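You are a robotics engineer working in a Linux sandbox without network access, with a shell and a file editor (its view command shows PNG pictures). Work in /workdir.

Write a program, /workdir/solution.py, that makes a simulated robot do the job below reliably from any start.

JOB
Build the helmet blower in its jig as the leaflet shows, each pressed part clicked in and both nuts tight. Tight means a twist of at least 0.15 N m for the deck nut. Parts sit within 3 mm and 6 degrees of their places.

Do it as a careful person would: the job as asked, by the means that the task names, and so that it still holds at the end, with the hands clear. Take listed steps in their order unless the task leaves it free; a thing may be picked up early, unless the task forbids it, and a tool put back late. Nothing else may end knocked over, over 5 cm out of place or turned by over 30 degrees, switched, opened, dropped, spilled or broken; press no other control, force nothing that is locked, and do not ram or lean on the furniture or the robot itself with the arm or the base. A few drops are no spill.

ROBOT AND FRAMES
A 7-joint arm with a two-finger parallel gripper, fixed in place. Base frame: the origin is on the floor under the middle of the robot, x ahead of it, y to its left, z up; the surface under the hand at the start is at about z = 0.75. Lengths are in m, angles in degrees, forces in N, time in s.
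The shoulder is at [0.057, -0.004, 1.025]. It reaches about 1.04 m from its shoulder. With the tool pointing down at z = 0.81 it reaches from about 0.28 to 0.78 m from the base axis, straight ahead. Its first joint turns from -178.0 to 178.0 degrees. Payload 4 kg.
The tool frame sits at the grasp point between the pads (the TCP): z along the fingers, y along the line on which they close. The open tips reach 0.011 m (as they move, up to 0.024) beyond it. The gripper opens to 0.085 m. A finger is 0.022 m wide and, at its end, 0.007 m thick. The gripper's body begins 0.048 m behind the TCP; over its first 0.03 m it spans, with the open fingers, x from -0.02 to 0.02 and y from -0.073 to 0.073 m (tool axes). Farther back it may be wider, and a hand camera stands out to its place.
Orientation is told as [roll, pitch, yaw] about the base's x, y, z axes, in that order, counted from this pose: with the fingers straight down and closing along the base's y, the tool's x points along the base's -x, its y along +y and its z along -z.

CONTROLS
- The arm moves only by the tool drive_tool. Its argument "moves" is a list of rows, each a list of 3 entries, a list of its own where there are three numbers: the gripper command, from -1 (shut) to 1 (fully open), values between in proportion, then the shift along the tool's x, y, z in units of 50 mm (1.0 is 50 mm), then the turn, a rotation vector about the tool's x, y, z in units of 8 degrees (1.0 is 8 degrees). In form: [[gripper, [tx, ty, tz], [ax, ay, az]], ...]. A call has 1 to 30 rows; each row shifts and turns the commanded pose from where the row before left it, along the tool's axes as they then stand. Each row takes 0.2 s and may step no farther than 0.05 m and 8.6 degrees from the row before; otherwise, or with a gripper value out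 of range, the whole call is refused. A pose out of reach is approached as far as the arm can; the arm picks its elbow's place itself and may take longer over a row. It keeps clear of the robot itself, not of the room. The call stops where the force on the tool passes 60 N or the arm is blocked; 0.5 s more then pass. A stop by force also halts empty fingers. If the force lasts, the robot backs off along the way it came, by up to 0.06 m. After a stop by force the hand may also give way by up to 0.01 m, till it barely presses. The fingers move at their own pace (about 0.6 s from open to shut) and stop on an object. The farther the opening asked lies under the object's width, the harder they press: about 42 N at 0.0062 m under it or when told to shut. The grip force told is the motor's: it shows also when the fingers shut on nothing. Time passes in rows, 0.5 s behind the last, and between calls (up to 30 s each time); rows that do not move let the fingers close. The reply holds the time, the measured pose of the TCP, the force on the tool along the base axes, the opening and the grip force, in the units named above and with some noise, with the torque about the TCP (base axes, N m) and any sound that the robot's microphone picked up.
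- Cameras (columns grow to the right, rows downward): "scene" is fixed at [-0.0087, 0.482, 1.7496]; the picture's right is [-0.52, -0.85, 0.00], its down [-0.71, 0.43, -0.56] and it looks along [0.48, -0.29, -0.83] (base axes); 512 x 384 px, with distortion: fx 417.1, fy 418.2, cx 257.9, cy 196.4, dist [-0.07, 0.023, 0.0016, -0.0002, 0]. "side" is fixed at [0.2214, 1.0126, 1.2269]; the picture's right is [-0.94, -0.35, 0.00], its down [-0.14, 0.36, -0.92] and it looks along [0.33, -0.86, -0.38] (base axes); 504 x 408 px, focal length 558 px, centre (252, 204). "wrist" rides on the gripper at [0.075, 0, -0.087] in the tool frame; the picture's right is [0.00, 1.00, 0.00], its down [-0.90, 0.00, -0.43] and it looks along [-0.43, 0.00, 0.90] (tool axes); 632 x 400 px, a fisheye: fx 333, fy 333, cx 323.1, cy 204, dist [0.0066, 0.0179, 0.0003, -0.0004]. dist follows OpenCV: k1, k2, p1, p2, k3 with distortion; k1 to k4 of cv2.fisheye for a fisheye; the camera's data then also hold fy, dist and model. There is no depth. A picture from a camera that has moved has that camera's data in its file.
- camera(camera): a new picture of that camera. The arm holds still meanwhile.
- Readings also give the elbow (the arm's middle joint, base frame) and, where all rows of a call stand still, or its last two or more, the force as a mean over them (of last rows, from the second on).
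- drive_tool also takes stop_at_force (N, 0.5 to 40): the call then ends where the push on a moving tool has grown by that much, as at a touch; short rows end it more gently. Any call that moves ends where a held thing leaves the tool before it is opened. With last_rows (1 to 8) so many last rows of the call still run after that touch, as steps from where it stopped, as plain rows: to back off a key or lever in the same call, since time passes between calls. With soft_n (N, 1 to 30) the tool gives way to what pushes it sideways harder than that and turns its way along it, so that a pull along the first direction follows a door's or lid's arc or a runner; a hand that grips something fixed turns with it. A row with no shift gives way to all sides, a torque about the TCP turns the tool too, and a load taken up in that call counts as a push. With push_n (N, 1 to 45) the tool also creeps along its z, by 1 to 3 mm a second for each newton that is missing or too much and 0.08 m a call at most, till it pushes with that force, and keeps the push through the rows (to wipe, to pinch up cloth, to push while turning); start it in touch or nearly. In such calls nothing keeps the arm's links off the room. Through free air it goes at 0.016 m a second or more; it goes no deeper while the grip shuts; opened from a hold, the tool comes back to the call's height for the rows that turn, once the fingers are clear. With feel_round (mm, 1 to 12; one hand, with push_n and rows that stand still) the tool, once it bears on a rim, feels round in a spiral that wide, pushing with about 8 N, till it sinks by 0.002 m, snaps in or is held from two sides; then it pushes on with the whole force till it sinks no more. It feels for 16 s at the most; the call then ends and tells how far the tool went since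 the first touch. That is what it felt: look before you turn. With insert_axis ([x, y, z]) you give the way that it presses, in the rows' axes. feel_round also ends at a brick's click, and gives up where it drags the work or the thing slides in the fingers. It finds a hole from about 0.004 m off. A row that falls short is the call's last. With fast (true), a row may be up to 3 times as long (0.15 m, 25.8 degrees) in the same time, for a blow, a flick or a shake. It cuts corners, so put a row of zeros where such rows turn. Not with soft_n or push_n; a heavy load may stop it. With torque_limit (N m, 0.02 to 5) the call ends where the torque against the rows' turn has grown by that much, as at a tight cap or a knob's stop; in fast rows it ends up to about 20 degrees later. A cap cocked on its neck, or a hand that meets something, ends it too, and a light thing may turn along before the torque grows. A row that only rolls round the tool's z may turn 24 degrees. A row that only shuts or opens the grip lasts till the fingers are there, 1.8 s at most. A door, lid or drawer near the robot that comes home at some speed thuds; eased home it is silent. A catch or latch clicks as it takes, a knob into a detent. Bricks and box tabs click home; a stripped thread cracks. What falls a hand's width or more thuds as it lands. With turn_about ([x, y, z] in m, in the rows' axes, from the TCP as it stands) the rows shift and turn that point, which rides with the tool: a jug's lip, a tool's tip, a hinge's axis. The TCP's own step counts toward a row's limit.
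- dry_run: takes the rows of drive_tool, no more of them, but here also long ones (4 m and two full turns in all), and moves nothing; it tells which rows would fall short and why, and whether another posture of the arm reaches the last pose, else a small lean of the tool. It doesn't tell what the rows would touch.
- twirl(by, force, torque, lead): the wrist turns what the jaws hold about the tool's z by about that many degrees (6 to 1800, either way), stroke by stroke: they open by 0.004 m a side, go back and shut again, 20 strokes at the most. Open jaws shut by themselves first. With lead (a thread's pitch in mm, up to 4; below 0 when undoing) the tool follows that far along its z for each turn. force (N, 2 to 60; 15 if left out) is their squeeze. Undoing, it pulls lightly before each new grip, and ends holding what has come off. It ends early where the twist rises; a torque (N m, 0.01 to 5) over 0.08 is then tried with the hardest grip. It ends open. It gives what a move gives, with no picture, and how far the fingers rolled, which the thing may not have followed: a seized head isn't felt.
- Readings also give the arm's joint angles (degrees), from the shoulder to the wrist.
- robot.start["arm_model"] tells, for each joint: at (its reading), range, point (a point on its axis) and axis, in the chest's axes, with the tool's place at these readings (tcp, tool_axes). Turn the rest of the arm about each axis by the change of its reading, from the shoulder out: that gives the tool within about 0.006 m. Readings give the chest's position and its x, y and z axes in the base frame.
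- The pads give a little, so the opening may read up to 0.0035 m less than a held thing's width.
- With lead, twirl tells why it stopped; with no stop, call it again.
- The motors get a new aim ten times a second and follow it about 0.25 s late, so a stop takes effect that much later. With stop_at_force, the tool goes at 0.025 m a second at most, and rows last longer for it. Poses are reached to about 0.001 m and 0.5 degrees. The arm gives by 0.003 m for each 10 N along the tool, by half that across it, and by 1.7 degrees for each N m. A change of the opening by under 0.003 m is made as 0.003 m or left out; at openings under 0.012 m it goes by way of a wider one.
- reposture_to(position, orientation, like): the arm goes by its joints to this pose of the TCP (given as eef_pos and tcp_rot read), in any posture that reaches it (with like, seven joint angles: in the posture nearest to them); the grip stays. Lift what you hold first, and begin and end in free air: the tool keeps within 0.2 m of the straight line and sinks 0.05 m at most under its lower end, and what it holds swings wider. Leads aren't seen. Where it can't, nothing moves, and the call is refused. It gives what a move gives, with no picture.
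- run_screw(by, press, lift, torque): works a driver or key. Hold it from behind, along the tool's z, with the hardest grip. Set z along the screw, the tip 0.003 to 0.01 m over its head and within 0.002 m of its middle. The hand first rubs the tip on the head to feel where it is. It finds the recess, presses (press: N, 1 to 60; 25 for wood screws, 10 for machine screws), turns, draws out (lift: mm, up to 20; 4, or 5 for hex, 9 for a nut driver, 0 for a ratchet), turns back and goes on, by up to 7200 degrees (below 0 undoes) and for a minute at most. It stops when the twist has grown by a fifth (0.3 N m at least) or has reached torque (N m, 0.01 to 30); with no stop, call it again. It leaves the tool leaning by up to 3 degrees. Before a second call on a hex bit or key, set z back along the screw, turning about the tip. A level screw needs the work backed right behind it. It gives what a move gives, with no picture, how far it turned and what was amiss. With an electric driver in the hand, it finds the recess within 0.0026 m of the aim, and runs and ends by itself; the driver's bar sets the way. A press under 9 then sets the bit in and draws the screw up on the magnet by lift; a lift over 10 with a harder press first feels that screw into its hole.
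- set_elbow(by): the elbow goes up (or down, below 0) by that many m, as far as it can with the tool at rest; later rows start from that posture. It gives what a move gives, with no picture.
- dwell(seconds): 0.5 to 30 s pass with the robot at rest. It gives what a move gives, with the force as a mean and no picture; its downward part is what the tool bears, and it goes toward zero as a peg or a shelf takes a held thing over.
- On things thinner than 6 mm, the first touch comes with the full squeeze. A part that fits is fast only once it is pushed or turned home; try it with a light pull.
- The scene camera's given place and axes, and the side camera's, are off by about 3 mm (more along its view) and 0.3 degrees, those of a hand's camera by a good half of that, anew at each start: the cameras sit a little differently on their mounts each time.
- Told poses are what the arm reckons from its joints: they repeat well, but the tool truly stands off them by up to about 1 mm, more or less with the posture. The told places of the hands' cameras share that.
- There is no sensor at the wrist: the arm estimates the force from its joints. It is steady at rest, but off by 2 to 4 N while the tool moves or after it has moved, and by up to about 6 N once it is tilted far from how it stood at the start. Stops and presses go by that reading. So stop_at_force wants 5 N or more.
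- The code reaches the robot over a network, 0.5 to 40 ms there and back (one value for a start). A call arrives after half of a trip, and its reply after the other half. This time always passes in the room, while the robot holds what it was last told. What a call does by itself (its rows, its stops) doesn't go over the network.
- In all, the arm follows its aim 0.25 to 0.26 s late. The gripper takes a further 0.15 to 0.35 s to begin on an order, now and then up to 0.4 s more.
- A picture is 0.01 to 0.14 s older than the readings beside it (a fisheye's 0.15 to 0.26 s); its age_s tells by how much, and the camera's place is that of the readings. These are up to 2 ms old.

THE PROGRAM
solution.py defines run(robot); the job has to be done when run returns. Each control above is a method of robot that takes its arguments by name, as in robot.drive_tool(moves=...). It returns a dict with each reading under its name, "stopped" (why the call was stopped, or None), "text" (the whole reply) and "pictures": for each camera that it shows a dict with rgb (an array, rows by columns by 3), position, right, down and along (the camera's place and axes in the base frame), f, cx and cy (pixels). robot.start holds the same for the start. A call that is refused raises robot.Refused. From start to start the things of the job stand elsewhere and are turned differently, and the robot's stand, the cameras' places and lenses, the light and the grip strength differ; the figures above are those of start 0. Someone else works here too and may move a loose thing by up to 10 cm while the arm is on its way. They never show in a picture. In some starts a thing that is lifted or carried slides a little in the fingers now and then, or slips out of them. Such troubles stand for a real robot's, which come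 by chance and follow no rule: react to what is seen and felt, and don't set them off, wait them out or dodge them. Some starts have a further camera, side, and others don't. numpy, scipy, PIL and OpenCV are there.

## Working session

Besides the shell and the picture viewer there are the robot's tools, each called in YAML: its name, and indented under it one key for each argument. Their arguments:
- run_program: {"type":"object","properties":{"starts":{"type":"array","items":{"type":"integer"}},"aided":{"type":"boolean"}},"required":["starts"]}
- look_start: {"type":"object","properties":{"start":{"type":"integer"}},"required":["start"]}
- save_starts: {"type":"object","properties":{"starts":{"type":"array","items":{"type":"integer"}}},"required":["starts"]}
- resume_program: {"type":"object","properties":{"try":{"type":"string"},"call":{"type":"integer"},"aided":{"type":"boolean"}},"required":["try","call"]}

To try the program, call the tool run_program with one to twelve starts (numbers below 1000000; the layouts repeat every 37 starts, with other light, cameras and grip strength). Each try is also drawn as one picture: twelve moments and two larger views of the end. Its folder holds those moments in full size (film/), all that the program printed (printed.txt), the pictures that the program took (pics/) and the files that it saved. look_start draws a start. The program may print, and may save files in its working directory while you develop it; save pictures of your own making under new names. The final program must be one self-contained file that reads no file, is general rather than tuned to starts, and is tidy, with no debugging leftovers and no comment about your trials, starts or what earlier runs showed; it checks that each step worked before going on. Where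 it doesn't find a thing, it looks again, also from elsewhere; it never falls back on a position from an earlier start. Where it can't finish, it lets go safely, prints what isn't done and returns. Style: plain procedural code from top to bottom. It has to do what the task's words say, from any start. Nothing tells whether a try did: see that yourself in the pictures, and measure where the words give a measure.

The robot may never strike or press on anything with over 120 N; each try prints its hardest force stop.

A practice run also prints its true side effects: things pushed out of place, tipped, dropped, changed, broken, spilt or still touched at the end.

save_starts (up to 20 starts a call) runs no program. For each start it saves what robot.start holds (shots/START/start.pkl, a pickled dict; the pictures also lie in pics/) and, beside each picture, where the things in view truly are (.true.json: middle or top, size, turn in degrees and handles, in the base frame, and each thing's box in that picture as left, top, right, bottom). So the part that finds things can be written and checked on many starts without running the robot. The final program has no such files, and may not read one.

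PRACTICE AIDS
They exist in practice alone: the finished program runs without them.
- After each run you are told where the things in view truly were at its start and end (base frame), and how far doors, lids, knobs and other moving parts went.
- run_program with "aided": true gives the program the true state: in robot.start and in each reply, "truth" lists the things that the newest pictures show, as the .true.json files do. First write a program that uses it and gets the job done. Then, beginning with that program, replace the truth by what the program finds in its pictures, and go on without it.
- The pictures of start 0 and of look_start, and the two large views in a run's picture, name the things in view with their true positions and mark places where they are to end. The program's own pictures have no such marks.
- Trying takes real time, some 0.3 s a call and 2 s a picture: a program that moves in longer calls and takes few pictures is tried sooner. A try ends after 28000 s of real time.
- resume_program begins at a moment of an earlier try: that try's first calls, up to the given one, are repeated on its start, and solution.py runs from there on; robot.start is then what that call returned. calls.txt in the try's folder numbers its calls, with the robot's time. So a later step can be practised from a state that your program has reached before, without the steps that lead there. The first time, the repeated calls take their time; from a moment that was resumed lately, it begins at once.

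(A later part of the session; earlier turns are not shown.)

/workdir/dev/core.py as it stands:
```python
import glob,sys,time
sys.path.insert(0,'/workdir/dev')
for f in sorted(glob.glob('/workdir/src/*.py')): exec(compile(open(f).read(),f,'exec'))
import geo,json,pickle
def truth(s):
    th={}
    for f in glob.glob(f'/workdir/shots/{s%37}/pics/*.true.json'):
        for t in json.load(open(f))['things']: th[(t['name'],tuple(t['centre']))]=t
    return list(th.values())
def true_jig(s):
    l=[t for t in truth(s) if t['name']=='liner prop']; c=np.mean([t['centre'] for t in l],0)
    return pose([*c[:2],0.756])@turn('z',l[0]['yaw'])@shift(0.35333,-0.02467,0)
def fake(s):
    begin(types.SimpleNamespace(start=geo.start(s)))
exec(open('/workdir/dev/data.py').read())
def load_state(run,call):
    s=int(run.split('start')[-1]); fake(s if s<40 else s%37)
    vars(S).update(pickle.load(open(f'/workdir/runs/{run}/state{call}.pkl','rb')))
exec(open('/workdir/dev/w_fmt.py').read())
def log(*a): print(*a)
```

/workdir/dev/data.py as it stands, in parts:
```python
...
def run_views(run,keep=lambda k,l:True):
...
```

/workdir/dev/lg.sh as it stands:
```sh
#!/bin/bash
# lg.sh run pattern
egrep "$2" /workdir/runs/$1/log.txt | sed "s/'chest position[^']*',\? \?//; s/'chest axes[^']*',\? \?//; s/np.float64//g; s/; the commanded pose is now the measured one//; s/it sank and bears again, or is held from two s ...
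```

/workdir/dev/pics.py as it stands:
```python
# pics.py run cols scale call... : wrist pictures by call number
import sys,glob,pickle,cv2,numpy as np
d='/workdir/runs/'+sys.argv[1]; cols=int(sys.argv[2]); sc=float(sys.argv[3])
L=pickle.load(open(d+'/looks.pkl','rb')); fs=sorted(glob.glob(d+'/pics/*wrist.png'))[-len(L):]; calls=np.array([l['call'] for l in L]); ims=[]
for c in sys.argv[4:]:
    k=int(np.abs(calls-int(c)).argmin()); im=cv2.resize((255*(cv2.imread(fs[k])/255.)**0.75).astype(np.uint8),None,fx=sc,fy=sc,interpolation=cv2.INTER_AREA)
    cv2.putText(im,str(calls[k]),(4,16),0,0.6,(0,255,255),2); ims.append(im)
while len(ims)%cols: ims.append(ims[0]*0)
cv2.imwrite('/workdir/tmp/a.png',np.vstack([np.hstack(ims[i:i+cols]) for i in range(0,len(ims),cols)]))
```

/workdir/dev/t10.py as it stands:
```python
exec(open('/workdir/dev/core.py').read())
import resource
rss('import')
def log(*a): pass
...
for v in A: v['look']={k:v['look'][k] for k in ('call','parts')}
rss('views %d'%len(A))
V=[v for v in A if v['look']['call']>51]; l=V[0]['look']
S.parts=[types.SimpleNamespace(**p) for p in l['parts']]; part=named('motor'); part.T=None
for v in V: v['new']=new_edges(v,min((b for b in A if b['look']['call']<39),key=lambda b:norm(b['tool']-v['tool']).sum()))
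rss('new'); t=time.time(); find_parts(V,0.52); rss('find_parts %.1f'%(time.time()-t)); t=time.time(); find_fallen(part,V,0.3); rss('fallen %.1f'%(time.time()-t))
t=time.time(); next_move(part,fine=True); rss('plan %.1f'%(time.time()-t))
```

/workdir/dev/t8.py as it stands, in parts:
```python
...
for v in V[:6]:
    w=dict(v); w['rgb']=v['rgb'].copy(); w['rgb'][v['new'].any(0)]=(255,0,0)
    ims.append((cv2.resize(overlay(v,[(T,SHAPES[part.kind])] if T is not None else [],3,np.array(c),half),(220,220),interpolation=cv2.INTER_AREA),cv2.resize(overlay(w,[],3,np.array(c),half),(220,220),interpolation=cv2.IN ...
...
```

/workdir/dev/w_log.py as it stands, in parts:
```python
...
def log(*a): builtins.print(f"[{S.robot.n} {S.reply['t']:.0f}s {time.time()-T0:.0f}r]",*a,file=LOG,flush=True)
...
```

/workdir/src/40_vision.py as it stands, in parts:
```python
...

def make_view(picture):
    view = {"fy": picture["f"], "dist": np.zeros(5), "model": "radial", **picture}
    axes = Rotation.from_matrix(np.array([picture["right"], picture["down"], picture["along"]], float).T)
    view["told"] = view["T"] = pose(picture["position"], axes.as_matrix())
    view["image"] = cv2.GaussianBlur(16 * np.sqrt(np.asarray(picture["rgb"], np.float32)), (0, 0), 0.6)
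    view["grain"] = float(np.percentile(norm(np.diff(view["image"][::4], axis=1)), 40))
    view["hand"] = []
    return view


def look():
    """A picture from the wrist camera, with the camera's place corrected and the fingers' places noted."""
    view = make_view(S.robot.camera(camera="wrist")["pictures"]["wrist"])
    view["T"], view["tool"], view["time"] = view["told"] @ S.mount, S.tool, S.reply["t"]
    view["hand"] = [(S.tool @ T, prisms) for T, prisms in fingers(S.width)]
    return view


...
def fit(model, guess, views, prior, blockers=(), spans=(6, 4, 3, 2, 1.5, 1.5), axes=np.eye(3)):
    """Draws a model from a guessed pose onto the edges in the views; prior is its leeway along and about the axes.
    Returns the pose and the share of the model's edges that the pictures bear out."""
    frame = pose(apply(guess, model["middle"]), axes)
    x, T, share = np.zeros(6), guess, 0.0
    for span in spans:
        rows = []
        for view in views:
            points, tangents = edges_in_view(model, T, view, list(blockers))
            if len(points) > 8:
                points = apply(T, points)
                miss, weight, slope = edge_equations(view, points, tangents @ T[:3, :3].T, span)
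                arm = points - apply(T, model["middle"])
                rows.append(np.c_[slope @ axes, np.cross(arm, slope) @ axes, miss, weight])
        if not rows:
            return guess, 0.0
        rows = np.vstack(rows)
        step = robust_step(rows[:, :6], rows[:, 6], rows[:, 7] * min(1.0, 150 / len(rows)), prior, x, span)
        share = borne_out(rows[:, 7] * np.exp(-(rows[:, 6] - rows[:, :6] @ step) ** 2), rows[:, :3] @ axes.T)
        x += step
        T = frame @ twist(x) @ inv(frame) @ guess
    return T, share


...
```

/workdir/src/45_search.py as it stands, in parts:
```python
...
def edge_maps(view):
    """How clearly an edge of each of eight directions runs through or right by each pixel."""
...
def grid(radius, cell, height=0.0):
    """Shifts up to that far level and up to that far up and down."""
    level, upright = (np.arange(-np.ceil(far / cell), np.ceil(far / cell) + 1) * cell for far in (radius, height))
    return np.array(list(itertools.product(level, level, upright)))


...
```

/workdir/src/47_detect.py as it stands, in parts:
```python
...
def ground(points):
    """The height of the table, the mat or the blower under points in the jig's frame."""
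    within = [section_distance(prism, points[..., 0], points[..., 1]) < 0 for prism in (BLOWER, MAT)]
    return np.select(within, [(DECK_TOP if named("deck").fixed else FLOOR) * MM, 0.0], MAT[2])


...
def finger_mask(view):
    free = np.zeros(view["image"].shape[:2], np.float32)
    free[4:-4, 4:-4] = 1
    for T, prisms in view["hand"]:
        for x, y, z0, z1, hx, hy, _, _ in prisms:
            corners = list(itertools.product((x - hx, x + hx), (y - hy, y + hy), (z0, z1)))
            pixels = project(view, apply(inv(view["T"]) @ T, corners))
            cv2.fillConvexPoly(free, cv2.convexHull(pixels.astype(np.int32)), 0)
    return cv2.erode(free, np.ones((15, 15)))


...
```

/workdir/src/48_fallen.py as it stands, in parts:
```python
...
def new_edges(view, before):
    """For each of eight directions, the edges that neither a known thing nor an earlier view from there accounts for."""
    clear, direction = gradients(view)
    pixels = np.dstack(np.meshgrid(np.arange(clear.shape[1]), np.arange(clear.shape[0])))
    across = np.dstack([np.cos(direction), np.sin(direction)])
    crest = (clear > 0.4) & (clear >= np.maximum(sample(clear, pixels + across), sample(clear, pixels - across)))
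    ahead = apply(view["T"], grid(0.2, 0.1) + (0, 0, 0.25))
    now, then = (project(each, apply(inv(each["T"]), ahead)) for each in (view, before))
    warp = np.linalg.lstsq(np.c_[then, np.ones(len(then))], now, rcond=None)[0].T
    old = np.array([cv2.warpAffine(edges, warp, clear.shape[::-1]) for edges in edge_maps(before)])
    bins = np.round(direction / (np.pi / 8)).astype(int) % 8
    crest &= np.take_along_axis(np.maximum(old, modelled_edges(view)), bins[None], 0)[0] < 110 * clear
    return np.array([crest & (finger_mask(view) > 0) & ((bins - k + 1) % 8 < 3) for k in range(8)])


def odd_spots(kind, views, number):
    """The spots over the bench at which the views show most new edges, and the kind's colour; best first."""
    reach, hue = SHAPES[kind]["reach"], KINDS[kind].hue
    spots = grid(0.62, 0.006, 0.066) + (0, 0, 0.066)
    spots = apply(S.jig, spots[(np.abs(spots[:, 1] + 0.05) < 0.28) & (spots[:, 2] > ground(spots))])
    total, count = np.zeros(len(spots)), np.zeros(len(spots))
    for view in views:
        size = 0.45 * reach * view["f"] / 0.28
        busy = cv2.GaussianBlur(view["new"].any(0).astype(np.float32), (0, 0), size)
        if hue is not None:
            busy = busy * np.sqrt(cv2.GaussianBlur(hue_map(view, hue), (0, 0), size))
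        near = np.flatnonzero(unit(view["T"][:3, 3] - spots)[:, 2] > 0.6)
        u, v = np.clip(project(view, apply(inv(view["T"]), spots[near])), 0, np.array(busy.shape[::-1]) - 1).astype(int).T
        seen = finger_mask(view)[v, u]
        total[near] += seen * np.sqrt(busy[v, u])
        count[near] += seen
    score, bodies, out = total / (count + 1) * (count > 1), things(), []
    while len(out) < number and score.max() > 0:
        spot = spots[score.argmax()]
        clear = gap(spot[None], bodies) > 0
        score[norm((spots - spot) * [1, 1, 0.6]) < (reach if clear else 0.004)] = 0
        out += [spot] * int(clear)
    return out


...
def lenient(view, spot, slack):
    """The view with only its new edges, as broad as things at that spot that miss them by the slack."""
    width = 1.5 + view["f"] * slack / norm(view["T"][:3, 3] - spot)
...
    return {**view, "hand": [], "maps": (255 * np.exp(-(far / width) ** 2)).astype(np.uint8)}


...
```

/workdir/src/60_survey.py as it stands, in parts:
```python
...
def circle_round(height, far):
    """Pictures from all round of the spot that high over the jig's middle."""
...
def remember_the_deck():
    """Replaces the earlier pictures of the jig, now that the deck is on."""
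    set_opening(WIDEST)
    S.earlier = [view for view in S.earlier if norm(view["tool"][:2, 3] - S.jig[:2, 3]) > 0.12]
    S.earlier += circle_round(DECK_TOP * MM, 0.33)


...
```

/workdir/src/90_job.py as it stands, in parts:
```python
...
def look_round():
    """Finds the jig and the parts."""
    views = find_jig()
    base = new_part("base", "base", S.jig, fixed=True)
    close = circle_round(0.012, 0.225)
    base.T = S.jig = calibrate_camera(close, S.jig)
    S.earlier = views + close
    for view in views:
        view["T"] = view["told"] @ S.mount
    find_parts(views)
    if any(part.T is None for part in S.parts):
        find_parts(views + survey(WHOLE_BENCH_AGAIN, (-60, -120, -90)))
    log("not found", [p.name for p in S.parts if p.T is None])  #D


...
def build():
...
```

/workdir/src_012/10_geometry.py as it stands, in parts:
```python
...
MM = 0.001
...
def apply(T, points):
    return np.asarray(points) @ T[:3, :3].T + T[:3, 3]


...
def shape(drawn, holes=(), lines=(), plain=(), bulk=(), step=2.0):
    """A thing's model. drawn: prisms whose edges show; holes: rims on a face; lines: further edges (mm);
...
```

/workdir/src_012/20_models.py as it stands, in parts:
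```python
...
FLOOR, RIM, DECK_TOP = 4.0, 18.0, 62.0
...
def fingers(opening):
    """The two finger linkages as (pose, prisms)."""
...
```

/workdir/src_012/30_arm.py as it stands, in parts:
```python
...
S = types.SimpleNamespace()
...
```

```bash
cd /workdir
python3 - <<'E'
def sub(p,a,b):
    s=open(p).read(); assert a in s,(p,a); open(p,'w').write(s.replace(a,b))
sub('src/45_search.py',"return np.array(list(itertools.product(level, level, upright)))","return np.stack(np.meshgrid(level, level, upright, indexing=\"ij\"), -1).reshape(-1, 3)")
sub('src/40_vision.py','''def look():''','''def bare(view):
    """A view without what was worked out from it, for keeping."""
    return {key: value for key, value in view.items() if key not in ("image", "maps", "hsv", "free", "new")}


def look():''')
sub('src/40_vision.py','''    view["image"] = cv2.GaussianBlur(16 * np.sqrt(np.asarray(picture["rgb"], np.float32)), (0, 0), 0.6)
''','''    view["image"] = softened(picture["rgb"])
''')
sub('src/40_vision.py','''def make_view(picture):''','''def softened(rgb):
    return cv2.GaussianBlur(16 * np.sqrt(np.asarray(rgb, np.float32)), (0, 0), 0.6)


def make_view(picture):''')
sub('src/48_fallen.py','''    old = np.array([cv2.warpAffine(edges, warp, clear.shape[::-1]) for edges in edge_maps(before)])
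''','''    old = edge_maps({"image": cv2.warpAffine(softened(before["rgb"]), warp, clear.shape[::-1])})
''')
sub('src/48_fallen.py','''    """For each of eight directions, the edges that neither a known thing nor an earlier view from there accounts for."""''','''    """The direction (0 to 7) of each edge that neither a known thing nor an earlier view accounts for; -1 elsewhere."""''')
sub('src/48_fallen.py','''    return np.array([crest & (finger_mask(view) > 0) & ((bins - k + 1) % 8 < 3) for k in range(8)])''','''    return np.where(crest & finger_mask(view), bins, -1).astype(np.int8)''')
sub('src/48_fallen.py','''view["new"].any(0).astype''','''(view["new"] >= 0).astype''')
sub('src/48_fallen.py','''    far = np.array([cv2.distanceTransform((~edges).astype(np.uint8), cv2.DIST_L2, 3) for edges in view["new"]])
    return {**view, "hand": [], "maps": (255 * np.exp(-(far / width) ** 2)).astype(np.uint8)}''','''    others = (((view["new"] < 0) | ((view["new"] - k + 1) % 8 > 2)).astype(np.uint8) for k in range(8))
    maps = [(255 * np.exp(-(cv2.distanceTransform(gaps, cv2.DIST_L2, 3) / width) ** 2)).astype(np.uint8) for gaps in others]
    return {**view, "hand": [], "maps": np.array(maps)}''')
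sub('src/48_fallen.py','''    spots = grid(0.62, 0.006, 0.066) + (0, 0, 0.066)
    spots = apply(S.jig, spots[(np.abs(spots[:, 1] + 0.05) < 0.28) & (spots[:, 2] > ground(spots))])
''','''    spots = np.mgrid[-0.62:0.62:0.006, -0.32:0.22:0.006, 0:0.135:0.009].reshape(3, -1).T
    spots = apply(S.jig, spots[(spots[:, 2] > ground(spots)) & (spots[:, 2] < 0.075 + 2 * ground(spots))])
''')
sub('src/47_detect.py','''    free = np.zeros(view["image"].shape[:2], np.float32)
''','''    """Where the picture is not taken up by the fingers."""
    free = np.zeros(view["image"].shape[:2], np.uint8)
''')
sub('src/47_detect.py','''    return cv2.erode(free, np.ones((15, 15)))''','''    return cv2.erode(free, np.ones((15, 15)))''')
sub('src/60_survey.py','''S.earlier += circle_round(DECK_TOP * MM, 0.33)''','''S.earlier += [bare(view) for view in circle_round(DECK_TOP * MM, 0.33)]''')
sub('src/90_job.py','''    S.earlier = views + close
    for view in views:
        view["T"] = view["told"] @ S.mount
''','''    for view in views:
        view["T"] = view["told"] @ S.mount
    S.earlier = [bare(view) for view in views + close]
    del close
''')
sub('dev/t8.py',"w['rgb'][v['new'].any(0)]","w['rgb'][v['new']>=0]")
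sub('dev/t10.py',"for v in V: v['new']","A=[bare(v) for v in A]; rss('bare')\nfor v in V: v['new']")
sub('dev/t10.py',"A=run_views('013_start77',lambda k,l:l['call']<=66); ","A=[v if v['look']['call']>51 else bare(v) for c in range(0,70,10) for v in run_views('013_start77',lambda k,l:c<=l['call']<min(c+10,67))]")
E
grep -n "free" src/47_detect.py | head; timeout 250 python3 dev/t10.py
```

```text
54:    free = np.zeros(view["image"].shape[:2], np.uint8)
55:    free[4:-4, 4:-4] = 1
60:            cv2.fillConvexPoly(free, cv2.convexHull(pixels.astype(np.int32)), 0)
61:    return cv2.erode(free, np.ones((15, 15)))
74:        if "free" not in view:
75:            view["free"] = finger_mask(view)
78:        weight = sample(view["free"], pixels) * cv2.resize(np.clip(5 * (steep[part] - 0.68), 0, 1), None, fx=8, fy=8)
191:def free_cells(reach):
194:    free = (np.abs(coarse[..., 0]) < 0.58) & (coarse[..., 1] > -0.31) & (coarse[..., 1] < 0.18)
196:        near = free & (norm(coarse - apply(inv(S.jig) @ T, model["middle"])[:2]) < model["reach"] + reach)
import 83 MB now, peak 91
views 27 134 MB now, peak 133
bare 134 MB now, peak 133
new 144 MB now, peak 181
find_parts 3.1 189 MB now, peak 206
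fallen 2.0 190 MB now, peak 206
plan 18.9 191 MB now, peak 206
```

```bash
cd /workdir && dev/lg.sh 013_start77 "^\[(19[6-9]|2[0-4][0-9]) " 230 | grep -v " miss " | sed -E 's/ [0-9]+s [0-9]+r\]/]/' | head -24;  dev/lg.sh 013_start71 "^\[(3[0-5][0-9]) " 200 | grep -v " miss " | sed -E 's/ [0-9]+s [0-9]+r\]/]/' | head -24
```

```text
[196] measure 0.53(109.5,-19.9,0.7 yaw172.8 tilt0.2) 0.59(109.4,-19.9,0.0 yaw172.8 tilt0.0)
[196] inspect right filter 0.59 (109.4,-19.9,0.0 yaw172.8 tilt0.0) moved [-0.2 -0.1 -0.1 0.1 -0.1 0.0] T(0.3,1.2,-0.1 z[0.756, 0.804] tilt0 yaw-142.0)
[196] plan right filter HOME c1.0 w70 tipz32.0 m5/5 lean0/0 wrist-88/-85
[198] hover 0.68 [0.2 -0.1 0.0 0.0 -0.0 -0.0] T(0.5,1.2,-0.1 z[0.756, 0.804] tilt0 yaw-142.0)
[201] grip 70.1 of 70.0 34.5 [0.1 0.1 -0.2 0.1 0.1 -0.0]
[206] host 0.63 [-0.4 0.1 0.0 -0.0 0.0 -0.0]
[207] lined [0.4 0.2 0.0 0.0 0.2 0.0] T(0.4,1.3,-0.1 z[0.778, 0.826] tilt0 yaw-135.0)
[208] entered 11.3 of 12.0 [-0.5 -0.7 -11.3 0.0 0.2 0.0] [0.3, -0.8, 1.2] False T(0.7,1.3,0.2 z[0.771, 0.819] tilt0 yaw-135.0)
[209] leaned 11.1 [0.3, -0.1, 6.7] False
[211] felt 10.3 [0.9 0.3 -10.3 0.7 -0.2 -0.2] [] False T(0.3,0.9,0.2 z[0.77, 0.819] tilt1 yaw-135.0)
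[212] pressed 0 10.2 [0.9 0.3 -10.2 0.8 -0.2 -0.3] [5.3, -3.1, 8.4] False T(0.3,0.9,0.1 z[0.77, 0.819] tilt1 yaw-135.0)
[221] host 0.57 [0.2 -0.4 0.0 -0.0 0.0 -0.2]
[222] lined [-0.5 -0.8 -0.0 0.0 0.2 -0.2] T(0.8,1.3,-0.3 z[0.778, 0.827] tilt0 yaw-135.0)
[223] entered 11.4 of 12.0 [0.1 -1.0 -11.4 0.0 0.2 -0.2] [1.6, 0.5, 1.4] False T(0.5,0.7,0.3 z[0.771, 0.819] tilt0 yaw-135.0)
[224] leaned 11.2 [0.5, 0.4, 7.3] False
[226] felt 8.2 [-2.7 -1.3 -8.2 0.0 0.6 -0.4] [] False T(1.6,1.4,-0.9 z[0.768, 0.817] tilt3 yaw-135.0)
[227] pressed 0 8.1 [-2.8 -1.6 -8.1 -0.2 0.5 -0.5] [-4.7, -3.0, 9.1] False T(0.8,1.3,-1.0 z[0.768, 0.817] tilt3 yaw-135.0)
[235] poked 10 8.6 [0.7 -0.4 -8.6 0.0 -0.2 0.1] [1.1, -0.5, 2.6] True False [] T(1.9,1.4,-9.1 z[0.768, 0.817] tilt2 yaw-135.0)
[236] PRINT Trying again: the right filter does not sit right
[236] TROUBLE the right filter does not sit right None
[243] measure 0.23(63.0,-0.8,4.4 yaw-179.9 tilt0.7) 0.30(64.2,-0.2,4.0 yaw179.8 tilt0.0)
[243] inspect right filter 0.3 (64.2,-0.2,4.0 yaw179.8 tilt0.0) moved [4.5 1.0 0.0 -0.1 -0.3 -0.6] T(4.2,5.2,-9.1 z[0.768, 0.817] tilt2 yaw-135.0)
[243] plan right filter park c1.7 w70 tipz32.0 m5/5 lean0/0 wrist-86/-5 to(240.0,-170.0,-6.0 yaw-125.0 tilt0.0)
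[245] hover 0.29 [0.6 2.6 0.0 0.0 0.0 -0.6] T(2.8,7.4,-9.1 z[0.768, 0.817] tilt2 yaw-135.0)
[304] measure 0.52(37.3,-16.7,17.2 yaw89.8 tilt90.0) 0.46(36.8,-17.9,14.7 yaw89.8 tilt90.0)
[304] measure 0.44(37.7,-16.6,17.7 yaw90.1 tilt90.3) 0.33(37.1,-17.9,13.8 yaw89.6 tilt90.0)
[304] measure 0.39(37.4,23.1,17.3 yaw-89.6 tilt90.6) 0.40(36.7,21.9,14.7 yaw-89.0 tilt90.0)
[304] measure 0.29(38.3,23.2,18.1 yaw-89.8 tilt90.8) 0.25(37.8,24.0,13.8 yaw-90.6 tilt90.0)
[304] inspect timer 0.52 (37.3,-16.7,17.2 yaw89.8 tilt90.0) moved [-2.1 -0.3 -0.4 -0.2 0.4 -0.5] T(1.4,-0.3,2.5 z[0.76, 0.782] tilt90 yaw-109.0)
[304] plan timer park c6.4 w6 tipz56.9 m5/5 lean0/1 wrist5/157 to(329.9,-152.9,4.7 yaw-150.2 tilt90.0)
[306] hover 0.57 [-0.0 0.8 1.2 1.1 0.0 0.0] T(2.3,-1.1,2.5 z[0.76, 0.782] tilt90 yaw-109.0)
[309] grip 5.7 of 5.8 42.3 [0.3 -0.1 0.5 0.0 0.3 -0.0]
[312] put 1.9 [-0.8, 0.4, 0.2] True T(-0.0,1.9,0.0 z[0.75, 0.772] tilt90 yaw95.0)
[319] measure 0.54(331.0,-150.5,4.9 yaw-149.8 tilt89.6) 0.65(331.0,-150.5,4.7 yaw-149.9 tilt90.0)
[319] measure 0.43(331.1,-150.6,5.6 yaw-150.0 tilt90.3) 0.28(331.3,-151.1,3.8 yaw-151.1 tilt90.0)
[319] measure 0.42(296.5,-170.5,5.1 yaw30.2 tilt90.3) 0.50(296.6,-170.5,4.7 yaw30.2 tilt90.0)
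[319] measure 0.29(296.6,-170.8,6.1 yaw30.2 tilt90.8) 0.19(296.7,-171.0,3.8 yaw30.0 tilt90.0)
[319] inspect timer 0.65 (331.0,-150.5,4.7 yaw-149.9 tilt90.0) moved [-0.0 -1.5 -2.2 -0.4 -0.0 -0.0] T(0.7,-0.6,0.0 z[0.75, 0.772] tilt90 yaw75.0)
[319] plan timer park c2.4 w20 tipz17.8 m5/5 lean35/55 wrist-22/-75 to(300.0,-170.0,-6.0 yaw155.0 tilt0.0)
[321] hover 0.53 [-0.0 0.2 -0.7 0.1 0.0 0.0] T(0.4,-1.2,0.0 z[0.75, 0.772] tilt90 yaw75.0)
[324] grip 20.0 of 20.0 36.0 [-0.1 -0.4 -0.3 -0.1 0.0 -0.0]
[327] put 0.2 [-0.2, 4.3, 4.4] False T(-0.0,-0.1,0.7 z[0.75, 0.819] tilt0 yaw-159.0)
[334] measure 0.45(299.8,-169.1,-5.9 yaw154.7 tilt0.3) 0.53(299.7,-169.3,-6.0 yaw154.6 tilt0.0)
[334] measure 0.27(300.0,-170.5,-5.8 yaw-118.3 tilt1.1) 0.32(299.9,-169.4,-6.0 yaw-120.6 tilt0.0)
[334] inspect timer 0.53 (299.7,-169.3,-6.0 yaw154.6 tilt0.0) moved [0.6 -0.5 -0.0 -0.0 0.0 -0.5] T(0.7,-0.4,-0.3 z[0.75, 0.819] tilt0 yaw-160.0)
[334] plan timer HOME c0.5 w22 tipz20.0 m5/5 lean0/0 wrist13/6
[336] hover 0.72 [-0.1 0.1 -0.0 0.0 0.0 0.4] T(0.6,-0.3,-0.3 z[0.75, 0.819] tilt0 yaw-160.0)
[339] grip 22.1 of 22.0 44.0 [0.4 -0.2 -0.8 0.2 -0.0 -0.1]
```

```bash
cd /workdir && cat > dev/lr.sh <<'E'
#!/bin/bash
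# lr.sh run c0 c1 [width] : log lines between two calls, compact
awk -v a=$2 -v b=$3 '{n=substr($1,2)+0} n>=a && n<=b' /workdir/runs/$1/log.txt | egrep -v " miss | measure | revisit | PRINT | find " | sed -E 's/ [0-9]+s [0-9]+r\]/]/; s/np.float64//g' | cut -c1-${4:-170}
E
chmod +x dev/lr.sh; dev/lr.sh 013_start71 340 380; echo; dev/lr.sh 013_start83 89 175 150 | head -30; sed -n 370,373p runs/013_start71/calls_full.txt | cut -c1-300
```

```text
[344] host 0.06 [0.3 0.2 -0.0 -0.0 -0.0 -0.0]
[345] lined [0.0 -0.4 0.0 -0.2 -0.1 0.1] T(0.3,-0.1,0.2 z[0.775, 0.844] tilt0 yaw-135.0)
[346] entered -1.2 of 8.0 [0.3 0.2 1.2 -0.2 -0.0 0.1] [1.6, 1.2, 1.7] False T(0.0,-0.8,0.5 z[0.759, 0.828] tilt0 yaw-135.0)
[347] pressed 0 -4.3 [-0.1 0.6 4.3 -0.1 -0.0 0.1] [-1.8, 2.8, 12.0] False T(-0.5,-0.7,0.4 z[0.756, 0.825] tilt0 yaw-135.0)
[353] poked 28 -3.5 [0.0 -0.2 3.5 -0.2 0.0 -0.1] [0.0, 1.0, 1.2] True False [] T(-0.2,-0.3,3.7 z[0.756, 0.825] tilt1 yaw-135.0)
[357] poked 40 -3.4 [-0.0 -0.1 3.4 -0.2 -0.1 -0.1] [-1.3, 0.8, 3.8] True False [] T(-0.2,-0.3,4.7 z[0.756, 0.825] tilt1 yaw-135.0)
[358] TROUBLE the timer does not sit right None
[365] inspect timer 0.42 (29.9,-42.2,4.3 yaw178.3 tilt1.2) moved [0.4 -2.0 0.3 -1.2 0.2 -1.7] T(2.1,-0.9,5.0 z[0.756, 0.825] tilt0 yaw-135.0)
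[365] plan timer park c1.2 w22 tipz15.0 m5/5 lean1/0 wrist4/6 to(60.0,-170.0,-6.0 yaw175.0 tilt0.0)
[367] hover 0.56 [-0.3 -0.7 -0.0 -0.0 -0.0 1.6] T(2.3,-1.7,5.0 z[0.756, 0.825] tilt0 yaw-135.0)
[370] grip 22.1 of 22.0 44.6 [-0.4 -0.0 0.5 0.1 0.2 0.0]
[373] TROUBLE the arm did not get where it was sent None
[379] TROUBLE the arm did not get where it was sent None

[89] DROP right nut at (-49.2,-58.6,132.3 yaw67.5 tilt179.7) end (18.4,-19.1,132.5 yaw52.7 tilt179.4) None []
[90] TROUBLE dropped on purpose None
[110] inspect right nut 0.6 (-1.2,-97.6,4.9 yaw137.4 tilt90.0) moved [-0.5 1.4 0.3 -1.8 -0.4 -0.0] T(0.3,-0.7,1.1 z[0.746, 0.775] tilt90 yaw-89.0)
[110] plan right nut park c6.4 w22 tipz4.2 m2/5 lean30/30 wrist58/11 to(296.6,-174.9,4.9 yaw55.0 tilt90.0)
[112] hover 0.74 [0.6 0.0 -0.8 0.0 -0.3 0.0] T(-0.5,-0.1,1.1 z[0.746, 0.775] tilt90 yaw-89.0)
[115] grip 20.4 of 22.0 24.7 [-0.3 -0.1 0.4 -0.2 -0.2 0.0]
[118] put 0.3 [1.2, 2.5, -0.3] True T(-0.9,0.4,1.1 z[0.746, 0.775] tilt90 yaw-169.0)
[125] inspect right nut 0.64 (296.8,-174.4,4.9 yaw55.3 tilt90.0) moved [0.1 0.0 0.6 -0.0 0.3 0.0] T(-0.7,-0.2,1.1 z[0.746, 0.775] tilt90 yaw-169.0)
[125] plan right nut park c2.1 w22 tipz6.6 m5/5 lean15/15 wrist11/-9 to(304.9,-166.6,4.9 yaw-145.0 tilt90.0)
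[127] hover 0.65 [-0.2 -0.0 -0.3 -0.0 0.0 0.0] T(-0.4,-0.4,1.1 z[0.746, 0.775] tilt90 yaw-169.0)
[130] grip 20.4 of 22.0 25.1 [0.3 0.2 0.4 -0.3 -0.1 -0.2]
[133] put -0.4 [-1.3, 0.1, 0.7] True T(0.1,-0.6,1.1 z[0.746, 0.775] tilt90 yaw169.0)
[140] inspect right nut 0.59 (305.0,-167.1,4.9 yaw-145.0 tilt90.0) moved [0.6 -0.0 0.2 -0.0 -0.0 0.0] T(-0.4,-0.3,1.1 z[0.746, 0.775] tilt90 yaw170.0)
[140] plan right nut park c2.1 w22 tipz6.6 m5/5 lean15/15 wrist-9/-9 to(304.9,-166.6,4.9 yaw-145.0 tilt90.0)
[142] hover 0.63 [-0.1 -0.0 -0.3 -0.0 -0.4 -0.0] T(-0.4,-0.7,1.1 z[0.746, 0.775] tilt90 yaw170.0)
[145] grip 20.4 of 22.0 25.0 [0.2 0.1 0.2 -0.2 -0.2 -0.0]
[148] put -0.1 [0.2, 0.5, 1.0] True T(0.1,-0.6,1.1 z[0.746, 0.775] tilt90 yaw170.0)
[155] inspect right nut 0.63 (305.0,-166.8,4.9 yaw-145.2 tilt90.0) moved [0.2 -0.0 0.1 -0.0 -0.2 0.0] T(-1.1,-0.5,1.1 z[0.746, 0.775] tilt90 yaw170.0)
[155] plan right nut park c2.1 w22 tipz6.6 m5/5 lean15/15 wrist-9/-9 to(304.9,-166.6,4.9 yaw-145.0 tilt90.0)
[157] hover 0.62 [-0.2 -0.0 -0.6 0.0 -0.0 -0.0] T(-1.0,-1.2,1.1 z[0.746, 0.775] tilt90 yaw170.0)
[160] grip 20.4 of 22.0 24.4 [-0.1 -0.2 0.1 0.1 -0.3 -0.1]
[163] put -0.1 [-1.6, 2.4, 4.7] False T(0.1,-0.6,1.1 z[0.746, 0.775] tilt90 yaw170.0)
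[170] inspect right nut 0.59 (304.8,-167.1,4.9 yaw-145.6 tilt90.0) moved [0.4 -0.0 0.4 0.0 -0.6 -0.0] T(-0.2,-0.2,1.1 z[0.746, 0.775] tilt90 yaw170.0)
[170] plan right nut park c2.1 w22 tipz6.6 m5/5 lean15/15 wrist-10/-9 to(304.9,-166.6,4.9 yaw-145.0 tilt90.0)
[172] hover 0.69 [-0.1 -0.0 -0.3 0.0 -0.2 -0.0] T(-0.1,-0.6,1.1 z[0.746, 0.775] tilt90 yaw170.0)
[175] grip 20.4 of 22.0 25.0 [0.3 0.1 1.0 -0.1 -0.1 0.2]
370 drive_tool {'moves': 3} 730.3 [0.404, -0.4173, 0.7993] [0.3, 1.3, 134.8] [-0.3, 0.1, -0.2] [0.18, 0.15, 0.18] 0.0221 44.6 [-59.8, 47.0, -15.9, 86.0, 15.9, 47.9, -7.1] | mean force: [-0.25, 0.17, -0.19]
371 drive_tool {'moves': 3} 731.4 [0.4036, -0.4175, 0.8196] [0.3, 1.3, 134.7] [0.8, 2.1, -1.9] [-0.31, 0.18, -0.12] 0.0221 44.3 [-60.0, 45.2, -16.3, 85.3, 15.2, 50.4, -6.5] | 
372 drive_tool {'moves': 9} 733.8 [0.2927, -0.3482, 0.8125] [0.5, 0.2, 130.0] [-2.1, 5.3, 24.2] [0.05, 0.44, -0.02] 0.0221 44.5 [-66.7, 34.8, -15.2, 109.9, 15.1, 37.0, -8.0] | mean force: [-2.27, 5.54, 23.87]
373 drive_tool {'moves': 2} 734.8 [0.2927, -0.3484, 0.8124] [0.5, 0.3, 130.0] [-2.0, 5.0, 23.8] [0.05, 0.42, -0.02] 0.0221 43.6 [-66.7, 34.8, -15.1, 109.9, 15.2, 36.9, -8.0] | mean force: [-2.09, 5.13, 23.93]
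```

```bash
cd /workdir && dev/lr.sh 013_start71 187 300 140 | egrep "host|plan|entered|poked|TROUB|put|DROP" ; python3 dev/pics.py 013_start71 3 0.66 192 275 302 306 344 363
```

```text
[192] plan right filter park c3.1 w70 tipz37.3 m5/5 lean12/0 wrist-76/6 to(287.4,-190.2,-0.1 yaw58.0 tilt90.0)
[200] put 0.7 [0.1, -0.4, 0.5] True T(-0.0,0.9,0.2 z[0.75, 0.763] tilt90 yaw176.0)
[207] plan right filter park c3.3 w70 tipz26.7 m5/5 lean21/69 wrist6/24 to(300.0,-170.0,-6.0 yaw75.0 tilt0.0)
[215] put -0.5 [-0.7, 1.5, 3.0] False T(-0.0,-0.1,0.2 z[0.75, 0.798] tilt0 yaw-60.0)
[222] plan right filter HOME c0.6 w70 tipz23.0 m5/5 lean0/0 wrist23/-81
[232] host 0.59 [-0.3 0.2 0.0 -0.0 0.0 -0.0]
[234] entered 11.2 of 12.0 [0.4 0.1 -11.2 -0.0 -0.1 0.1] [1.1, 0.3, -0.5] False T(0.2,-0.6,0.4 z[0.771, 0.819] tilt0 yaw-135.0)
[246] plan timer park c6.5 w22 tipz4.4 m5/5 lean15/0 wrist26/161 to(329.3,-151.9,3.8 yaw-148.3 tilt90.0)
[254] put 0.5 [0.3, -0.4, 0.0] True T(-0.0,-1.1,0.1 z[0.75, 0.771] tilt91 yaw168.0)
[261] plan timer park c2.6 w22 tipz26.7 m5/5 lean35/55 wrist-19/71 to(300.0,-170.0,-6.0 yaw35.0 tilt0.0)
[269] put 0.0 [-0.8, 0.1, 1.9] True T(-0.0,-1.1,-0.3 z[0.75, 0.819] tilt0 yaw-100.0)
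[276] plan timer HOME c0.6 w22 tipz20.0 m5/5 lean0/0 wrist72/6
[283] DROP timer at (30.0,-44.3,118.1 yaw90.0 tilt179.9) end (30.4,-43.9,71.1 yaw90.0 tilt179.9) None []
[284] TROUBLE dropped on purpose None
```

View /workdir/tmp/a.png

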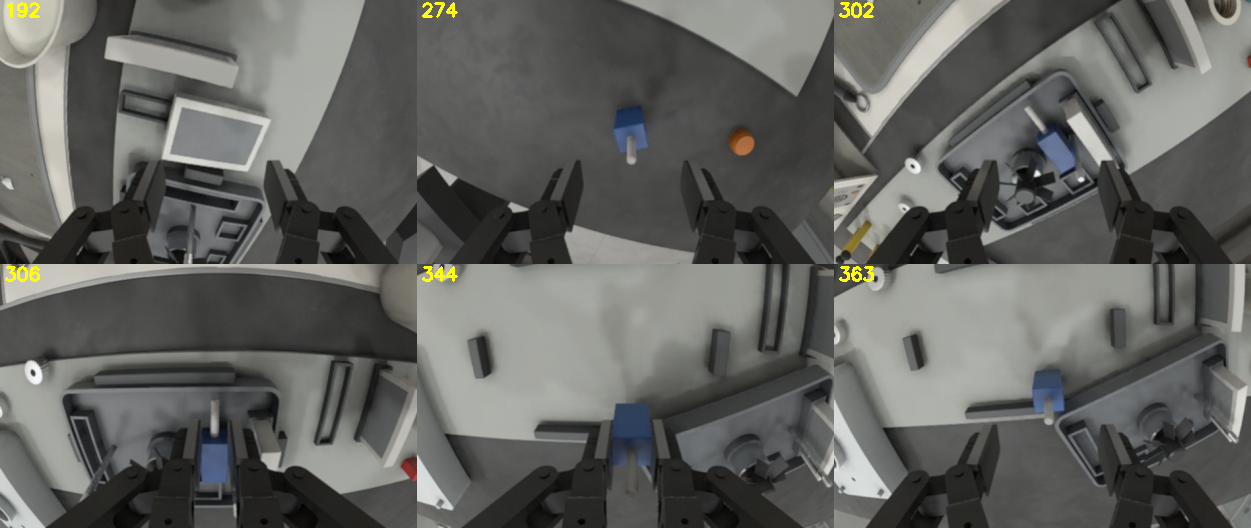

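```bash
cd /workdir
(timeout 200 python3 dev/t8.py 013_start76 "right nut" 90 126 | cut -c1-130; cp tmp/a.png tmp/b1.png) ; (timeout 200 python3 dev/t8.py 013_start82 "heater ring" 214 228 | cut -c1-130; cp tmp/a.png tmp/b2.png); (timeout 200 python3 dev/t8.py 013_start74 "timer wheel" 167 181 | cut -c1-130; cp tmp/a.png tmp/b3.png); python3 dev/pics.py 013_start74 3 0.696 92 96 100; python3 - <<'E'
import cv2,numpy as np
ims=[cv2.imread(f'/workdir/tmp/{f}.png') for f in ('b2','b3','a')]
cv2.imwrite('/workdir/tmp/a.png',np.vstack([cv2.resize(i,(1200,int(i.shape[0]*1200/i.shape[1]))) for i in ims]))
E
```

```text
true {((-454.0, 28.0, -0.0), 0), ((-7.0, 47.0, 14.0), 90)}
spot [310. 112.   9.] 0.0 1.3 s (325.3,116.9,2.7 yaw-163.9 tilt104.0) 0.35 0.25 -4.9 T(-183.6,-279.0,-12.7 
spot [322. 118.   0.] 0.0 1.3 s (311.4,118.8,-9.5 yaw-15.1 tilt64.1) 0.36 0.24 -13.3 T(-179.8,-278.2,-20.8 
spot [322. 106.   9.] 0.0 1.4 s (325.6,117.0,2.2 yaw-165.1 tilt104.4) 0.35 0.25 -5.3 T(-183.6,-279.3,-13.2 
spot [310. 100.  18.] 0.0 1.5 s (306.7,107.9,8.8 yaw31.4 tilt67.6) 0.33 0.22 -5.4 T(-180.9,-269.9,-2.8 z
spot [310. 124.   0.] 0.0 1.4 s (311.7,119.3,-10.1 yaw-13.2 tilt63.1) 0.38 0.25 -13.9 T(-179.7,-279.0,-21.3 
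spot [334. 166.   9.] 0.0 1.4 s (327.4,170.7,4.9 yaw-4.3 tilt54.3) 0.35 0.19 -6.8 T(-153.7,-326.8,-5.5 z
spot [298. 112.  18.] 0.0 1.5 s (306.4,108.0,9.2 yaw30.6 tilt67.7) 0.34 0.21 -5.0 T(-180.7,-269.8,-2.5 z
spot [328. 136.  27.] 0.0 1.4 s (322.6,147.9,19.9 yaw-68.5 tilt95.8) 0.31 0.15 3.9 T(-168.1,-301.7,5.4 z[
fallen right nut 0.0 False
11.6 s
true {((113.0, 11.0, 26.0), 64)}
spot [112.  22.  36.] 0.0 1.5 s (126.8,13.1,19.4 yaw-173.8 tilt65.0) 0.68 0.64 -5.6 T(-0.0,-0.6,-0.2 z[0.7
spot [100.  10.  72.] 0.26 1.5 s (131.2,22.5,50.9 yaw-161.3 tilt101.5) 0.26 0.31 -5.5 T(1.5,-7.9,22.0 z[0.75
spot [124.  40.   9.] 0.0 1.9 s (133.4,14.7,21.9 yaw-171.1 tilt85.1) 0.42 0.45 -5.7 T(-3.3,-5.0,-2.7 z[0.7
spot [124.   4.   9.] 0.0 1.8 s (126.8,13.1,19.5 yaw-173.6 tilt65.2) 0.69 0.63 -5.6 T(-0.0,-0.7,-0.1 z[0.7
spot [334. 160.   0.] 0.0 1.4 s (325.9,151.1,-30.1 yaw-15.8 tilt36.1) 0.30 0.23 -14.0 T(-57.2,-256.2,-43.9 z
spot [310. 142.  27.] 0.01 1.6 s (311.2,125.9,9.3 yaw47.2 tilt53.9) 0.28 0.21 -1.4 T(-58.1,-233.7,-7.8 z[
spot [94.  4. 27.] 0.0 0.8 s (126.8,13.1,19.3 yaw-173.8 tilt64.8) 0.65 0.60 -5.8 T(-0.1,-0.7,-0.1 z[0.7
spot [100.  40.  63.] 0.26 1.5 s (123.9,25.5,48.8 yaw-161.3 tilt81.7) 0.25 0.26 -0.9 T(8.9,-4.7,25.1 z[0.75
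fallen heater ring 0.26 ('(124.9,19.3,47.2 yaw-162.4 tilt78.6)', 'T(4.0,-1.2,24.2 z[0.752, 0.813] tilt64 yaw-85.0)')
12.2 s
true {((95.0, -34.0, 11.0), 86)}
spot [100. -32.  18.] 0.52 1.3 s (87.6,-34.5,10.4 yaw15.3 tilt87.0) 0.57 0.46 -0.4 T(0.8,1.3,-0.2 z[0.752
fallen timer wheel 0.52 ('(87.6,-34.5,10.4 yaw15.3 tilt87.0)', 'T(0.8,1.3,-0.2 z[0.752, 0.783] tilt86 yaw-167.0)')
1.5 s
```

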